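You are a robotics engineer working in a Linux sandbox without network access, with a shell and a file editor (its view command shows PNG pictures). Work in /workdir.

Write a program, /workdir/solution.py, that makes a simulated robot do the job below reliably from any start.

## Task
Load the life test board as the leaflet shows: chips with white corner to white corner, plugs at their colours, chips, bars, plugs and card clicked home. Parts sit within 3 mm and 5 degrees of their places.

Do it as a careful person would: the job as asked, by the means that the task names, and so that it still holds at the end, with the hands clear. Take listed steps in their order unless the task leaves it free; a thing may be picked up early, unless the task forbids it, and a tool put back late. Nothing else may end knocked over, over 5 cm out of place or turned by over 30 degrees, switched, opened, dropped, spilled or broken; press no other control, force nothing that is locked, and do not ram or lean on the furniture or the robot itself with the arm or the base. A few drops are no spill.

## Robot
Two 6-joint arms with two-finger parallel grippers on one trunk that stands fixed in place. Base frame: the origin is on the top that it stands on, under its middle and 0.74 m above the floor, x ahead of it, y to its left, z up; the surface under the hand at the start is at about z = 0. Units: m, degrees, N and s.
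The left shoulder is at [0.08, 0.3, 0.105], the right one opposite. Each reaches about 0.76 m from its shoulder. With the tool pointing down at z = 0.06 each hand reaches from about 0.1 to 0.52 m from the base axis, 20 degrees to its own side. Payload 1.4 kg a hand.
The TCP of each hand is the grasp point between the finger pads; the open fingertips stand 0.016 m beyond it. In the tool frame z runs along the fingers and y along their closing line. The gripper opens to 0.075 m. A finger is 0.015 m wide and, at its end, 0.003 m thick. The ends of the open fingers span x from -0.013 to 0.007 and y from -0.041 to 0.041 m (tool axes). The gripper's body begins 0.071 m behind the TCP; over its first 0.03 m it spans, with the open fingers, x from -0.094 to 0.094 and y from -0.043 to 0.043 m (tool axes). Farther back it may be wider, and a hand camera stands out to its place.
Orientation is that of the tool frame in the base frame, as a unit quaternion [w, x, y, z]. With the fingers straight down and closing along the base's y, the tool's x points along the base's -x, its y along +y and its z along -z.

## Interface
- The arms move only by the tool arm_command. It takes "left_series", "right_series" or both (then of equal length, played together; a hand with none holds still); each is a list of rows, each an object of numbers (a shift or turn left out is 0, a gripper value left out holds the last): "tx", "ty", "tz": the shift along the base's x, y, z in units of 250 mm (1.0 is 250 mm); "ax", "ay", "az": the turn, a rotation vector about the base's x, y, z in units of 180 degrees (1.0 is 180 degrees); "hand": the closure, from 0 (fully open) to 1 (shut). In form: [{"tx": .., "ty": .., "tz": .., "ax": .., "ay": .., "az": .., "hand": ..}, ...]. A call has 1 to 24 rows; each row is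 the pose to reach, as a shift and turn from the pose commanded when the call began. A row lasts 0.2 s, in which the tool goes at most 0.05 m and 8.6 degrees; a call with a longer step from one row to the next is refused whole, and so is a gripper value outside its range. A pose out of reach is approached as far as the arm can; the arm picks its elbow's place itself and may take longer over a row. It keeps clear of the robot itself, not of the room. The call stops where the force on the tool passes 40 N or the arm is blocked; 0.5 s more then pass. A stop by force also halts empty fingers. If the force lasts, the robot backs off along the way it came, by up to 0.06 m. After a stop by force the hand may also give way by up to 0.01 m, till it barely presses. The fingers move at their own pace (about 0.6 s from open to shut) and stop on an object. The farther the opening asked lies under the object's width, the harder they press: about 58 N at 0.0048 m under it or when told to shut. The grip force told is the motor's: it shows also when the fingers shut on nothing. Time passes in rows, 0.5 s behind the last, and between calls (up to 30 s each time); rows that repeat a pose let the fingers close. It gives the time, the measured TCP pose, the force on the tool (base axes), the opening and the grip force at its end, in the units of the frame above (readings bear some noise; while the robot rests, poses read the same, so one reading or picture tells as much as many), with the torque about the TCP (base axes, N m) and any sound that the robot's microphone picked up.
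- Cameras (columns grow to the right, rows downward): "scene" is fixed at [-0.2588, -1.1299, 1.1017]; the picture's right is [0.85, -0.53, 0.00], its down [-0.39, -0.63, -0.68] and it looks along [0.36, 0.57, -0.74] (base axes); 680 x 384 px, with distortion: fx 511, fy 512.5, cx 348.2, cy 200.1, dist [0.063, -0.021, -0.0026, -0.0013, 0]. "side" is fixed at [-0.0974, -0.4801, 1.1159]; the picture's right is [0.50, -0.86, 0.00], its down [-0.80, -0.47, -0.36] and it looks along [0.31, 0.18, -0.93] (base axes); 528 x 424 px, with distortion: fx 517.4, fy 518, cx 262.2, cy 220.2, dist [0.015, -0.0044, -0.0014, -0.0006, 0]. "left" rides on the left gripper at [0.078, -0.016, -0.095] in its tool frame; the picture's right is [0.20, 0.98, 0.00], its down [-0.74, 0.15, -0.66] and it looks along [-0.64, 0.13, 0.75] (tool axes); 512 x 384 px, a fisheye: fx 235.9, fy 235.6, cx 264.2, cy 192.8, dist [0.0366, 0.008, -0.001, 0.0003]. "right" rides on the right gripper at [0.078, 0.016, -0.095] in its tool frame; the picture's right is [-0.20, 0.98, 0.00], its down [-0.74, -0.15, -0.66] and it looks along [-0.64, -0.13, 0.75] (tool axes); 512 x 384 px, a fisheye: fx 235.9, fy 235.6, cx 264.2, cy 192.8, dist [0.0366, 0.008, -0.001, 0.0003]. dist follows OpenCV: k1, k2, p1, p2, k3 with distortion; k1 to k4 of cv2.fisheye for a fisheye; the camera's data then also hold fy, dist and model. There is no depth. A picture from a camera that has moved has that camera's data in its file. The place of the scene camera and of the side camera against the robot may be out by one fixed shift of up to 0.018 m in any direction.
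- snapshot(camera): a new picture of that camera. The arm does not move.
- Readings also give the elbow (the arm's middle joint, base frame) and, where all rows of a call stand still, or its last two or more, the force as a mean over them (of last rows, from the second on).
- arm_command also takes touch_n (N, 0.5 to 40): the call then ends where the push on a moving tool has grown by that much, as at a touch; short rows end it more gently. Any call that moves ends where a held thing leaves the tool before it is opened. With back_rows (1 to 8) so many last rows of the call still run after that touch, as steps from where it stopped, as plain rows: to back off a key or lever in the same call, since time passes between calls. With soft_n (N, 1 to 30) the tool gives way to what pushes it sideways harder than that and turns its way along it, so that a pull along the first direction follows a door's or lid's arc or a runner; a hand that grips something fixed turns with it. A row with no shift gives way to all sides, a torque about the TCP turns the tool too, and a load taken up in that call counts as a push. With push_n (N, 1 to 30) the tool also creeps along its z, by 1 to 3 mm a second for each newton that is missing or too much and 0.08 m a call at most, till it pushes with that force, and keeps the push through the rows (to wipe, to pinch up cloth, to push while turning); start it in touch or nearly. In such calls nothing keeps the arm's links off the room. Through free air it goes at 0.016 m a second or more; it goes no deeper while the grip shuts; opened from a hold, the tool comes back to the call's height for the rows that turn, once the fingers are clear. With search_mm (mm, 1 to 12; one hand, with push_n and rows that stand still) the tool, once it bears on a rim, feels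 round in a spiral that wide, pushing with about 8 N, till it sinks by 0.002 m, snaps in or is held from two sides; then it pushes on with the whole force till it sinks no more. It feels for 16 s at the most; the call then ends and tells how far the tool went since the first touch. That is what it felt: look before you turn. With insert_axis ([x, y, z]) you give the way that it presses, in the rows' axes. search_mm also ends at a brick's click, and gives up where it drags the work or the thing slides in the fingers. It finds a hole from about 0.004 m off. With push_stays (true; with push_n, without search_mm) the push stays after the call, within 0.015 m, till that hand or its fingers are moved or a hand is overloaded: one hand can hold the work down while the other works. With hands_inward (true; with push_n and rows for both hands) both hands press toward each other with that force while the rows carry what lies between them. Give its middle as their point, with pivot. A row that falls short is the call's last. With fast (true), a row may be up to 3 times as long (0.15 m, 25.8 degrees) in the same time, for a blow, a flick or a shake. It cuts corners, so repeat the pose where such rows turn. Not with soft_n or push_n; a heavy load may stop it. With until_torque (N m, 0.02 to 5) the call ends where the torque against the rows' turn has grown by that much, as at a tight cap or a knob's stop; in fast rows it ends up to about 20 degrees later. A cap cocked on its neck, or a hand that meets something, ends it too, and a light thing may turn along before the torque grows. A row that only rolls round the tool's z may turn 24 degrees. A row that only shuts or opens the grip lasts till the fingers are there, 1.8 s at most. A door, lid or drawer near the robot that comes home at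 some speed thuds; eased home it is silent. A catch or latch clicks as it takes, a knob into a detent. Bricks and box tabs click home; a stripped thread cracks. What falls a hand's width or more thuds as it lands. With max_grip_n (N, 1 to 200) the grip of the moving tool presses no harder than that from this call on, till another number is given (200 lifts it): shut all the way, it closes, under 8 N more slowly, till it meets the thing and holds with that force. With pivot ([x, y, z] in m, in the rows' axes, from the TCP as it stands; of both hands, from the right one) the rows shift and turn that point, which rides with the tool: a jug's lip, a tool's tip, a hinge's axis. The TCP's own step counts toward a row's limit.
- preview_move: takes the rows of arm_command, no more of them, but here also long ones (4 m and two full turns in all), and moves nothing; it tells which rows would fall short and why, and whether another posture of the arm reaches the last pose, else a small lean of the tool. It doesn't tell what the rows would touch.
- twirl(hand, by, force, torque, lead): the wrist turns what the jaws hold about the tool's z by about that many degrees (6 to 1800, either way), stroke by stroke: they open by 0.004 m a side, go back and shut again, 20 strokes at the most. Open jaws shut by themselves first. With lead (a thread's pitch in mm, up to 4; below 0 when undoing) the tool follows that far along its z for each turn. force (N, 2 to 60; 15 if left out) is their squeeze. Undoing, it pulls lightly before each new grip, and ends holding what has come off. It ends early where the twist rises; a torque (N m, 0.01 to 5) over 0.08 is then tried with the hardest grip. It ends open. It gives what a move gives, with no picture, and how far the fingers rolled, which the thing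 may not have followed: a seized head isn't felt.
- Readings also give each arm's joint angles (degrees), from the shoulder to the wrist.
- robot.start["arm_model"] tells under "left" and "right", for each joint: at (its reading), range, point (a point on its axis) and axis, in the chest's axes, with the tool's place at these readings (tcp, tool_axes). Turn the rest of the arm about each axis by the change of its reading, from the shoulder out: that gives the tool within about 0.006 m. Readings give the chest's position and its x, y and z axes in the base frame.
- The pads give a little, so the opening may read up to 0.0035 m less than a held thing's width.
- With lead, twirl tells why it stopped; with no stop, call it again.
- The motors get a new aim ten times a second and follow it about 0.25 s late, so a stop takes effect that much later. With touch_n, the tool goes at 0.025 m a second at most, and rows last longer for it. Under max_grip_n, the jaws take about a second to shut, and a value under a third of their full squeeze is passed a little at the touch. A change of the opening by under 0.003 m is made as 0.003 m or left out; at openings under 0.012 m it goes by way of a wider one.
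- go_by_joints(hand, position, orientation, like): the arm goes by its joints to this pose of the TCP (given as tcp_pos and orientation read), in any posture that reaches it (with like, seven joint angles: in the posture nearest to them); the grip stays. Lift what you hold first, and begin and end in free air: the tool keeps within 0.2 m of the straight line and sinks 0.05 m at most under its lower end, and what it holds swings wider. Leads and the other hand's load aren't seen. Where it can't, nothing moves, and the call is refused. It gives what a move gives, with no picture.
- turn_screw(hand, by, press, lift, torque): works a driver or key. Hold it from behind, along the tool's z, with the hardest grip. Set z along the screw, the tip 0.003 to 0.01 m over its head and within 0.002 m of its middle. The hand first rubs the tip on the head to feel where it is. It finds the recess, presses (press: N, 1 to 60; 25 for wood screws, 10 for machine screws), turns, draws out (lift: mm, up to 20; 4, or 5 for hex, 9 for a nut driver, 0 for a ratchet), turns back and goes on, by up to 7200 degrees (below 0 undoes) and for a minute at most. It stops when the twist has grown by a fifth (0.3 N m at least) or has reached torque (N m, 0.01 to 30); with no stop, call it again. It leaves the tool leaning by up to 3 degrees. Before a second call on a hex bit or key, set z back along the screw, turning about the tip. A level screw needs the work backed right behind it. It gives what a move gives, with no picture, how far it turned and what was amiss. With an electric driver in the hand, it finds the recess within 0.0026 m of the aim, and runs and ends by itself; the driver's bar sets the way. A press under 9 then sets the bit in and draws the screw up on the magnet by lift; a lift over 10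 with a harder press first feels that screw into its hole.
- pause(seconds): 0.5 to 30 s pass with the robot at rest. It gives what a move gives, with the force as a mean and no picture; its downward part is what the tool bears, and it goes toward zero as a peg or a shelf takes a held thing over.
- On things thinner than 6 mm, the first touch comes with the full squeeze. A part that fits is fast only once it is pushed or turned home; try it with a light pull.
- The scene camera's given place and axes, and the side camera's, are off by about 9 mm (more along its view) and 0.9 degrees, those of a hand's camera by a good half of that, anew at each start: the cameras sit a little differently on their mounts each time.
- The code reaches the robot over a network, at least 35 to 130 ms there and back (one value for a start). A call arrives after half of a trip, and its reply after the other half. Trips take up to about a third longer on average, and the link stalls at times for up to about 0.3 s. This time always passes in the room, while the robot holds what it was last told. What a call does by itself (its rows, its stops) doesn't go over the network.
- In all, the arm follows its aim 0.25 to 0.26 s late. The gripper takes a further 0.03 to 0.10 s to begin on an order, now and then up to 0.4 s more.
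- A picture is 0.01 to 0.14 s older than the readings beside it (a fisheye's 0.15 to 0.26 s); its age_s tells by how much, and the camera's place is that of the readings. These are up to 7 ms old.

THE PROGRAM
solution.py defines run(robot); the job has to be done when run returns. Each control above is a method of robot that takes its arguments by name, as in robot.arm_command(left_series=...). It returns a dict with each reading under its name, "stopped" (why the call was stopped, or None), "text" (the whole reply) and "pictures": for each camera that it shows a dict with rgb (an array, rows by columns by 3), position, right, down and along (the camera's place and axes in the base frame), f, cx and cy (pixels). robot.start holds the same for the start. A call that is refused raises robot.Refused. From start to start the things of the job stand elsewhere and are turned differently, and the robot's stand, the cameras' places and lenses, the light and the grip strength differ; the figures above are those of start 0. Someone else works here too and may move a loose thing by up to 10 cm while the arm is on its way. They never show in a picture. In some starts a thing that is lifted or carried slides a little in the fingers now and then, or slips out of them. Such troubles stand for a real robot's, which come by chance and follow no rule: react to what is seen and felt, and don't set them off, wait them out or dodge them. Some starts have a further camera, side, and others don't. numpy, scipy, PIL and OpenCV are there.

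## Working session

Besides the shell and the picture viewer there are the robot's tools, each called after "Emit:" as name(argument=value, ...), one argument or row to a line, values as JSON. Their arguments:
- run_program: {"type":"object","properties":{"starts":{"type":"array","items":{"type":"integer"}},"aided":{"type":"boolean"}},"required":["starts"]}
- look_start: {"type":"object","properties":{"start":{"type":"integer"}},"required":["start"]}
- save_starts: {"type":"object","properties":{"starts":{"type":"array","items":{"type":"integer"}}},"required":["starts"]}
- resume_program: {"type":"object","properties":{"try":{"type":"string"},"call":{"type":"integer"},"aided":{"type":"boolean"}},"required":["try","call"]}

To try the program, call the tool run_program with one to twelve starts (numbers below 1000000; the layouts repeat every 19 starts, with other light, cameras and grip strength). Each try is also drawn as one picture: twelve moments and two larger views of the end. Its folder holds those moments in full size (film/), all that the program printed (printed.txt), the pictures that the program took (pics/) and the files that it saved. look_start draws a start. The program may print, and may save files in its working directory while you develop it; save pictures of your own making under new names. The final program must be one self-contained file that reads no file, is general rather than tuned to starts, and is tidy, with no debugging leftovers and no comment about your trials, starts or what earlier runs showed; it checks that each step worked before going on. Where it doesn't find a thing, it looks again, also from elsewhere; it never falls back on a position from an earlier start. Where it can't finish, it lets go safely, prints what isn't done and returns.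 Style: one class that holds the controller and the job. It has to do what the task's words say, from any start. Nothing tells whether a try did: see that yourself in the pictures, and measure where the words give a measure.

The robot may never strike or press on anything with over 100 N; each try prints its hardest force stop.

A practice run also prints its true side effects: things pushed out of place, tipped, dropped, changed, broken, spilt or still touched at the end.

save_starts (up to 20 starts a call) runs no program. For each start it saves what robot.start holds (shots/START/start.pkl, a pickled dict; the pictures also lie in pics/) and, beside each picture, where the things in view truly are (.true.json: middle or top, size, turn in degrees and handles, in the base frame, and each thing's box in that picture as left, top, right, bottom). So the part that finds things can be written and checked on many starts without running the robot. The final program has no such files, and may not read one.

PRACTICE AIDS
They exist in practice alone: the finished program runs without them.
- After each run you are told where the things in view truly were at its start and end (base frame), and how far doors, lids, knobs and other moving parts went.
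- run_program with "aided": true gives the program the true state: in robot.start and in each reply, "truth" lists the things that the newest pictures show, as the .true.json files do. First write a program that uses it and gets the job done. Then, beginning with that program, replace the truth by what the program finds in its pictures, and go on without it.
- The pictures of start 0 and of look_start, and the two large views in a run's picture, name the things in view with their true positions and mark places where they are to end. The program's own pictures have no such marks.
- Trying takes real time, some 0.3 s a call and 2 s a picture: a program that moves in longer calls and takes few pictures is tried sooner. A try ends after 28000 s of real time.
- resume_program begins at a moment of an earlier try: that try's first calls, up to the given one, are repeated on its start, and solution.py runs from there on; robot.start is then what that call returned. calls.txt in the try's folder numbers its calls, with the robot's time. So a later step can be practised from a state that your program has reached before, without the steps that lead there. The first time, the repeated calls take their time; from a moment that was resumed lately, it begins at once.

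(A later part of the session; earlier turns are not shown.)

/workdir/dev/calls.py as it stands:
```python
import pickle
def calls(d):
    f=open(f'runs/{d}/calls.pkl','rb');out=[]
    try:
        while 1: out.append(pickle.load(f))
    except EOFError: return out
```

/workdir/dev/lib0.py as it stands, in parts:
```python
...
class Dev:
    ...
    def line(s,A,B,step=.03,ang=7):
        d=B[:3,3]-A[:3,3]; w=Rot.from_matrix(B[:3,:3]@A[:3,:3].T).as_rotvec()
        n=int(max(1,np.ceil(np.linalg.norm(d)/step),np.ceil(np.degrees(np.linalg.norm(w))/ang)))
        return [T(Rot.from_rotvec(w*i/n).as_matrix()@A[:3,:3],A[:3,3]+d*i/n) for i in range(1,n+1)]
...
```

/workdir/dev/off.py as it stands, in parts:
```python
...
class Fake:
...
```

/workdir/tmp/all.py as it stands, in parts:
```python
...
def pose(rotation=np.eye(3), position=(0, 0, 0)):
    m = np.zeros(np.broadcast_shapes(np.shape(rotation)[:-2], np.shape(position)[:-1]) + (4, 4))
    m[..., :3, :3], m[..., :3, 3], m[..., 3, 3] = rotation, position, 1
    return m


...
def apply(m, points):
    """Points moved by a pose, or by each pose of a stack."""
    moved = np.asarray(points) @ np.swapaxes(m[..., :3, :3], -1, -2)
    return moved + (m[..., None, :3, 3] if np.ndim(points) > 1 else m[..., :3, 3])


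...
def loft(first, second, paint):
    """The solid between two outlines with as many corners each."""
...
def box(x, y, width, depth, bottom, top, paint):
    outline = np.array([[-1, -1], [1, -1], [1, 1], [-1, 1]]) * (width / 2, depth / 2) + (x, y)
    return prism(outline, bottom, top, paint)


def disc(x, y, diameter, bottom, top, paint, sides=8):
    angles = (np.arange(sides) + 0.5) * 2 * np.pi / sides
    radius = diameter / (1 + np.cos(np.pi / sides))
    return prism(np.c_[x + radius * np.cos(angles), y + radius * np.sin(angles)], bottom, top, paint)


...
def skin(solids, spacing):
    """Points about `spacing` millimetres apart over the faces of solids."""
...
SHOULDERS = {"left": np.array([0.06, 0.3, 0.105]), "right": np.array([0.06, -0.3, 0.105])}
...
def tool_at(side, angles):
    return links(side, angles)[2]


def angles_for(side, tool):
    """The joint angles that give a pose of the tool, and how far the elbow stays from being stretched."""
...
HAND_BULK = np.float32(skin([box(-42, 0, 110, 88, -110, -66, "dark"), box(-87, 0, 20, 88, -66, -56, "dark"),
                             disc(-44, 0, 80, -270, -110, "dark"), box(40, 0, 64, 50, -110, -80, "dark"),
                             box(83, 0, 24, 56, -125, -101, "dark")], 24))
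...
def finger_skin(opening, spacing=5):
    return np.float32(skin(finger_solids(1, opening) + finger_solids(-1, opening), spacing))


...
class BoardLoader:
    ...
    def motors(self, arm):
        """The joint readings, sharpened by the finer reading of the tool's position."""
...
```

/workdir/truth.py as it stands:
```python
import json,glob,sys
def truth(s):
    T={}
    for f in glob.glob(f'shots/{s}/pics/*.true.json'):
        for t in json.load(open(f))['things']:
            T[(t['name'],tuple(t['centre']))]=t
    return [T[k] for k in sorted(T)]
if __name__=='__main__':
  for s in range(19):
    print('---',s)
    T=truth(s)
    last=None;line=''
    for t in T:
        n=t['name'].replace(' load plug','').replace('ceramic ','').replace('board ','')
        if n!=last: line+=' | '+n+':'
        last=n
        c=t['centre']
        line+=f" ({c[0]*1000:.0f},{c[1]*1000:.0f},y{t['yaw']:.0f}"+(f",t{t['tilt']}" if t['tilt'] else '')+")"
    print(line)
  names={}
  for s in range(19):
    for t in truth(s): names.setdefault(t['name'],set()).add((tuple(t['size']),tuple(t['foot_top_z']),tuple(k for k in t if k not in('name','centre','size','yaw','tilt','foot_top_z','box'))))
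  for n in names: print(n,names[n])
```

```bash
cd /workdir && cat > tmp/t23.py <<'E'
exec(open("tmp/t22.py").read().split("K=int")[0])
def trial(name,pts):
    P=apply(t1,pts*1000.);Q=apply(t2,pts*1000.);n=lambda *v:np.sqrt(sum(x*x for x in v))
    def dist(A):
        d1=n(Q[...,0]-A[0],Q[...,1],np.minimum(Q[...,2]-A[1],0))-A[2]
        d2=n(P[...,0]-A[3],P[...,1],np.clip(P[...,2]-A[4],0,None)+np.clip(P[...,2]-A[6],None,0))-A[5]
        return np.stack([d1,d2],1).min(-1)
    p0=np.array([0,30,45,-20,0,70,-20.])
    p=least_squares(lambda p:np.r_[dist(p).min(1)+SH[:,0],(p-p0)*.1],p0,loss='soft_l1',f_scale=2,max_nfev=30).x
    e=dist(p).min(1)+SH[:,0];print(name,p.round(),np.abs(e).mean().round(1),np.percentile(e,[0,1,5,25,50,75,95,99,100]).round(),np.bincount(dist(p).argmin(1)))
trial('bulk',HAND_BULK);trial('bulk+f',np.r_[HAND_BULK,finger_skin(40,12)])
for w in (36,44):
  for cy in (16,):
    b=[box(-42,0,110,2*w,-110,-66,'dark'),box(-87,0,20,2*w,-66,-56,'dark'),disc(-44,0,80,-270,-110,'dark'),box(83,cy,24,30,-125,-101,'dark'),box(45,cy,60,10,-115,-105,'dark')]
    trial(f'cam {w}',np.r_[skin(b,16),finger_skin(40,12)])
    b[3]=box(86,cy,28,40,-122,-88,'dark');trial(f'cam2 {w}',np.r_[skin(b,16),finger_skin(40,12)])
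E
python tmp/t23.py
```

```text
1151 [[ 3.  4.  8. 12. 13.]
 [ 0.  0.  0.  0.  0.]]
bulk [-61. 151. 103.  56. 116.  14. -53.] 3.5 [-10.  -8.  -6.  -3.  -0.   3.   9.  12.  21.] [  23 1128]
bulk+f [ 60. -89.  12.  37.  16.  13. -32.] 3.0 [-8. -7. -5. -2. -0.  2.  6. 12. 18.] [963 188]
cam 36 [  4.  24.  39.  -4.  -3.  54. -14.] 4.8 [-19. -13.  -8.  -3.  -0.   4.  13.  24.  37.] [165 986]
cam2 36 [ -8.  30.  37.   1.  -1.  49. -17.] 5.2 [-19. -15. -10.  -3.  -0.   4.  13.  24.  37.] [ 109 1042]
cam 44 [-2. 28. 45. -2.  2. 51. -9.] 4.6 [-24. -17.  -9.  -3.  -0.   3.  11.  21.  32.] [185 966]
cam2 44 [ -9.  30.  38.   2.   3.  47. -13.] 4.9 [-23. -17. -11.  -4.  -0.   3.  11.  21.  32.] [ 108 1043]
```

```bash
cd /workdir && cat > tmp/t23.py <<'E'
exec(open("tmp/t22.py").read().split("K=int")[0])
def trial(name,pts):
    P=apply(t1,pts*1000.);Q=apply(t2,pts*1000.)
    def dist(A):
        d1=Q[...,0]-A[0]+Q[...,1]**2/A[1]+np.minimum(Q[...,2]-A[2],0)**2/A[6]
        d2=P[...,0]-A[3]+P[...,1]**2/A[4]+np.maximum(P[...,2]-A[5],0)**2/A[7]
        return np.stack([d1,d2],1).min(-1)
    p0=np.array([65,80,-60,50,80,10.,80,80])
    p=least_squares(lambda p:np.r_[dist(p).min(1)+SH[:,0],(p-p0)*.1],p0,loss='soft_l1',f_scale=2,max_nfev=30).x
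    e=dist(p).min(1)+SH[:,0];print(name,p.round(),np.abs(e).mean().round(1),np.percentile(e,[0,1,5,25,50,75,95,99,100]).round(),np.bincount(dist(p).argmin(1)))
trial('bulk',HAND_BULK);trial('bulk+f',np.r_[HAND_BULK,finger_skin(40,12)]);trial('bulk+f40',np.r_[HAND_BULK,finger_skin(40,40)])
for w in (36,44):
    b=[box(-42,0,110,2*w,-110,-66,'dark'),box(-87,0,20,2*w,-66,-56,'dark'),disc(-44,0,80,-270,-110,'dark'),box(83,16,24,30,-125,-101,'dark'),box(45,16,60,10,-115,-105,'dark')]
    trial(f'cam {w}',np.r_[skin(b,16),finger_skin(40,12)])
    b[3]=box(86,16,28,40,-122,-88,'dark');trial(f'cam2 {w}',np.r_[skin(b,16),finger_skin(40,12)])
E
python tmp/t23.py
```

```text
1151 [[ 3.  4.  8. 12. 13.]
 [ 0.  0.  0.  0.  0.]]
bulk [ -2.  81.  23.  48.  64.  11.  75. 125.] 13.3 [-101.  -71.  -44.  -12.    0.    6.   18.   27.   36.] [   0 1151]
bulk+f [-57.  79. -58.  48.  67.   5.  80.  69.] 11.2 [-95. -59. -39.  -7.  -0.   6.  19.  28.  35.] [   0 1151]
bulk+f40 [-55.  79. -55.  48.  66.   9.  79.  62.] 11.4 [-97. -59. -40.  -8.   0.   5.  18.  28.  35.] [   0 1151]
cam 36 [-54.  79. -59.  50.  60.  -4.  80. 116.] 8.5 [-60. -36. -23.  -5.  -0.   6.  21.  29.  41.] [   0 1151]
cam2 36 [-63.  92. -43.  51.  43.  -3.  77.  75.] 9.2 [-62. -38. -24.  -7.   0.   6.  20.  29.  43.] [   0 1151]
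cam 44 [-56.  79. -59.  49.  57.   1.  80. 105.] 8.2 [-60. -35. -24.  -5.   0.   5.  18.  27.  34.] [   0 1151]
cam2 44 [-69.  78. -56.  49.  41.   2.  80.  69.] 8.8 [-64. -36. -24.  -7.   0.   5.  17.  26.  34.] [   0 1151]
```

```bash
cd /workdir && cat > tmp/t23.py <<'E'
exec(open("tmp/t22.py").read().split("K=int")[0])
def trial(name,pts):
    Q=apply(t2,pts*1000.);P=apply(t1,pts*1000.)
    def dist(A):
        d1=np.sqrt((Q[...,0]-A[0])**2+Q[...,1]**2+np.minimum(Q[...,2]-A[1],0)**2)-A[2]
        d2=np.sqrt((P[...,0]-A[3])**2+P[...,1]**2+np.maximum(P[...,2]-A[4],0)**2)-A[5]
        return np.stack([d1,d2],1).min(-1)
    for p0 in(np.array([40,-50,30,20,0,30.]),np.array([20,0,30,-20,0,60.])):
      p=least_squares(lambda p:np.r_[dist(p).min(1)+SH[:,0],(p-p0)*(.1,.1,9,.1,.1,9)],p0,loss='soft_l1',f_scale=2,max_nfev=30).x
      e=dist(p).min(1)+SH[:,0];print(name,p.round(),np.abs(e).mean().round(1),np.percentile(e,[0,1,5,25,50,75,95,99,100]).round(),np.bincount(dist(p).argmin(1)))
trial('bulk+f',np.r_[HAND_BULK,finger_skin(40,12)])
trial('nowrist',np.r_[HAND_BULK[HAND_BULK[:,2]>-.13],finger_skin(40,12)])
for w in(28,43):
  b=[loft([(x,y,z) for x,y,z in((-94,-43,-66),(13,-43,-66),(13,43,-66),(-94,43,-66))],[(-94,-43,-110),(94,-w,-110),(94,w,-110),(-94,43,-110)],'dark'),disc(-44,0,80,-270,-110,'dark')]
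  trial(f'hull{w}',np.r_[skin(b,16),finger_skin(40,12)])
E
python tmp/t23.py
```

```text
1151 [[ 3.  4.  8. 12. 13.]
 [ 0.  0.  0.  0.  0.]]
bulk+f [ 59. -88.  12. -18. -11.  30.] 3.2 [-13.  -8.  -6.  -3.  -0.   2.   7.  13.  19.] [1137   14]
bulk+f [ 54. -79.  13. -52. -36.  60.] 3.4 [-9. -8. -6. -3. -0.  3.  8. 13. 22.] [1136   15]
nowrist [ 60. -98.  12.  39.  45.  12.] 3.0 [-8. -7. -5. -3. -0.  2.  6. 12. 18.] [866 285]
nowrist [ 53. -83.  13. -45. -65.  60.] 3.5 [-16.  -8.  -6.  -3.  -0.   3.   8.  14.  22.] [1124   27]
hull28 [ 47. -77.  11.  60.  63.  11.] 2.8 [-8. -6. -5. -3. -0.  2.  6.  8. 15.] [482 669]
hull28 [ 57. -86.  12. -46. -56.  60.] 3.0 [-8. -7. -6. -3. -0.  3.  6. 11. 19.] [1141   10]
hull43 [-45. -14.  29.  51.  83.  12.] 3.3 [-9. -7. -6. -3. -0.  3.  7. 13. 22.] [   8 1143]
hull43 [ 53. -80.  12. -86. -20.  60.] 2.9 [-8. -7. -5. -3. -0.  2.  6.  9. 21.] [1150    1]
```

```bash
cd /workdir && cat > tmp/t24.py <<'E'
exec(open("dev/off.py").read());exec(open('dev/calls.py').read())
def lags(run,upto=None):
    C=calls(run);J=BoardLoader(Fake(C[0]));cmd={};last={a.side:J.motors(a) for a in J.arms};D=[]
    for i,(n,k,o) in enumerate(C[1:upto],1):
        if n=='go_by_joints':
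            w,x,y,z=k['orientation'];cmd[k['hand']]=pose(Rotation.from_quat([x,y,z,w]).as_matrix(),k['position'])
        if n=='arm_command':
            s='left' if 'left_series' in k else 'right';r=k[s+'_series'][-1];a=J.arms[s=='right'];old=angles_for(s,cmd[s])[0]
            cmd[s]=pose(Rotation.from_rotvec(np.pi*np.array([r['ax'],r['ay'],r['az']])).as_matrix()@cmd[s][:3,:3],cmd[s][:3,3]+.25*np.array([r['tx'],r['ty'],r['tz']]))
            J.reading=o;q=J.motors(a);D.append(dict(i=i,s=s,aim=angles_for(s,cmd[s])[0],old=old,q=q,q0=last[s],F=o[s+'_wrist_force'],n=len(k[s+'_series'])));last[s]=q
        if n=='pause':
            J.reading=o
            for a in J.arms:
                if D and D[-1]['s']==a.side: D[-1]['later']=J.motors(a)
                last[a.side]=J.motors(a)
    return D
if __name__=='__main__':
    D=[d for d in lags('012_start19',515) if d['s']=='right' and np.linalg.norm(d['F'])<2.5]
    A={k:np.array([d[k] for d in D]) for k in('aim','q','q0','old')};lag=A['aim']-A['q'];mv=A['q']-A['q0']
    r=np.linalg.norm(tool_at('right',A['q'])[:,:2,3]-SHOULDERS['right'][:2],axis=1)
    im=np.full((600,1500,3),255,np.uint8)
    for j in range(6):
        ox,oy=250+500*(j%3),150+300*(j//3);cv2.line(im,(ox-240,oy),(ox+240,oy),(0,0,0));cv2.line(im,(ox,oy-140),(ox,oy+140),(0,0,0))
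        for g in(-1,-.5,.5,1): cv2.line(im,(ox-240,int(oy-g*120)),(ox+240,int(oy-g*120)),(220,220,220))
        for g in(-10,-1,-.1,.1,1,10): x=int(ox+np.arcsinh(g/.1)*36);cv2.line(im,(x,oy-140),(x,oy+140),(220,220,220))
        for l,m,rr in zip(lag[:,j],mv[:,j],r): cv2.circle(im,(int(ox+np.arcsinh(np.clip(m,-35,35)/.1)*36),int(oy-np.clip(l,-1.2,1.2)*120)),3,(255,0,0) if rr<.25 else (0,160,0) if rr<.36 else (0,0,255),-1)
    cv2.imwrite('tmp/v.png',im)
    L=np.array([d['later']-d['q'] for d in D if 'later' in d]);print(len(L),np.abs(L).mean(0),np.abs(L).max(0))
E
python tmp/t24.py
```

```text
61 [0.032 0.023 0.029 0.033 0.027 0.037] [0.175 0.139 0.292 0.169 0.309 0.353]
```

View /workdir/tmp/v.png

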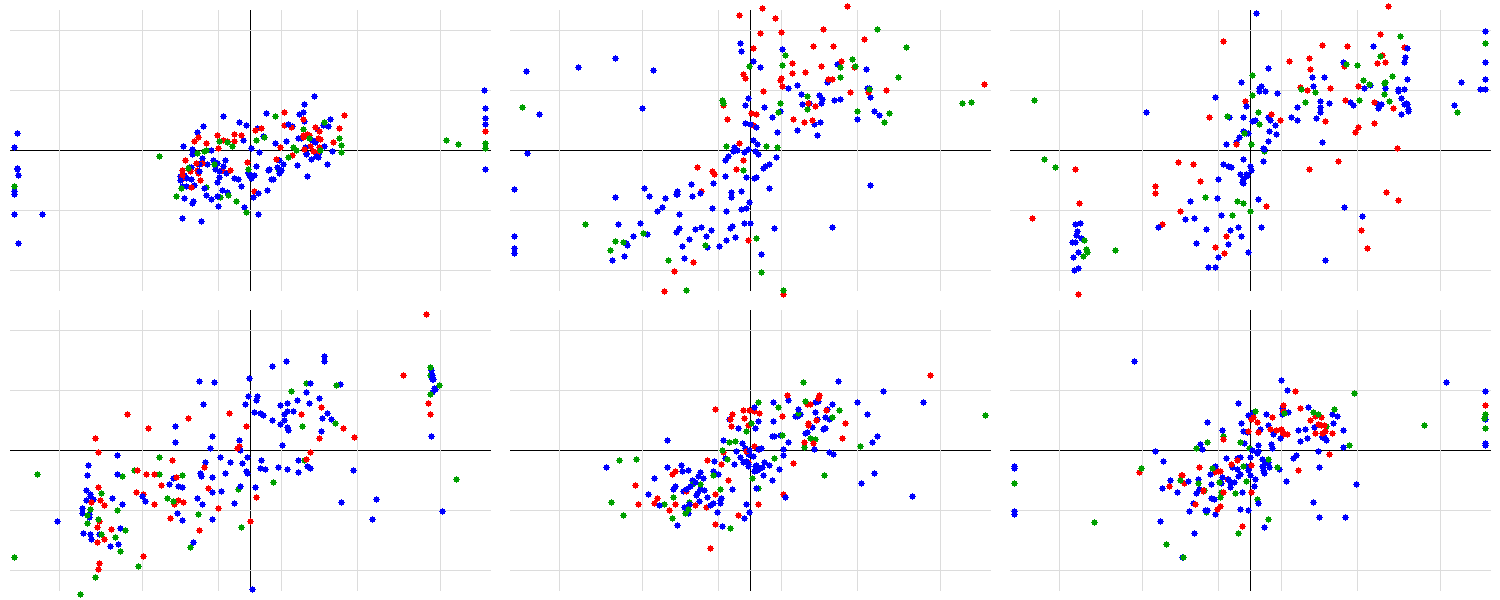

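```bash
cd /workdir && f=$(ls runs/*/ramp.pkl | head -1); echo $f; python - $f <<'E'
exec(open("tmp/t24.py").read().split("if __name__")[0])
R=pickle.load(open(sys.argv[1],'rb'));c,q,j=(np.array([r[k] for r in R]) for k in range(3))
im=np.full((800,1500,3),255,np.uint8)
for k in range(6):
    ox,oy=10+500*(k%3),100+200*(k//3)
    for g in(-.5,0,.5): cv2.line(im,(ox,int(oy-g*130)),(ox+480,int(oy-g*130)),(200,200,200))
    for y,col in((c[:,k]/3,(0,180,0)),(c[:,k]-q[:,k],(0,0,255))):
        P=np.c_[ox+np.arange(len(y))*480/len(y),oy-y*130].astype(np.int32);cv2.polylines(im,[P],False,col);[cv2.circle(im,tuple(p),2,col,-1) for p in P]
D=[d for d in lags('012_start19',515) if d['s']=='right' and np.linalg.norm(d['F'])<2.5]
A={k:np.array([d[k] for d in D]) for k in('aim','q','q0','old')};lag=A['aim']-A['q'];mv=A['q']-A['q0']
for k in range(6):
    ox,oy=10+500*(k%3),500+200*(k//3)
    for g in(-.5,0,.5): cv2.line(im,(ox,int(oy-g*100)),(ox+480,int(oy-g*100)),(200,200,200))
    for n,(l,m) in enumerate(zip(lag[:,k],mv[:,k])): cv2.circle(im,(int(ox+n*480/len(lag)),int(oy-np.clip(l,-1,1)*100)),2,(0,0,255) if m>.12 else (255,0,0) if m<-.12 else (170,170,170),-1)
cv2.imwrite('tmp/v.png',im)
E
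```

```text
runs/008_start12/ramp.pkl
```

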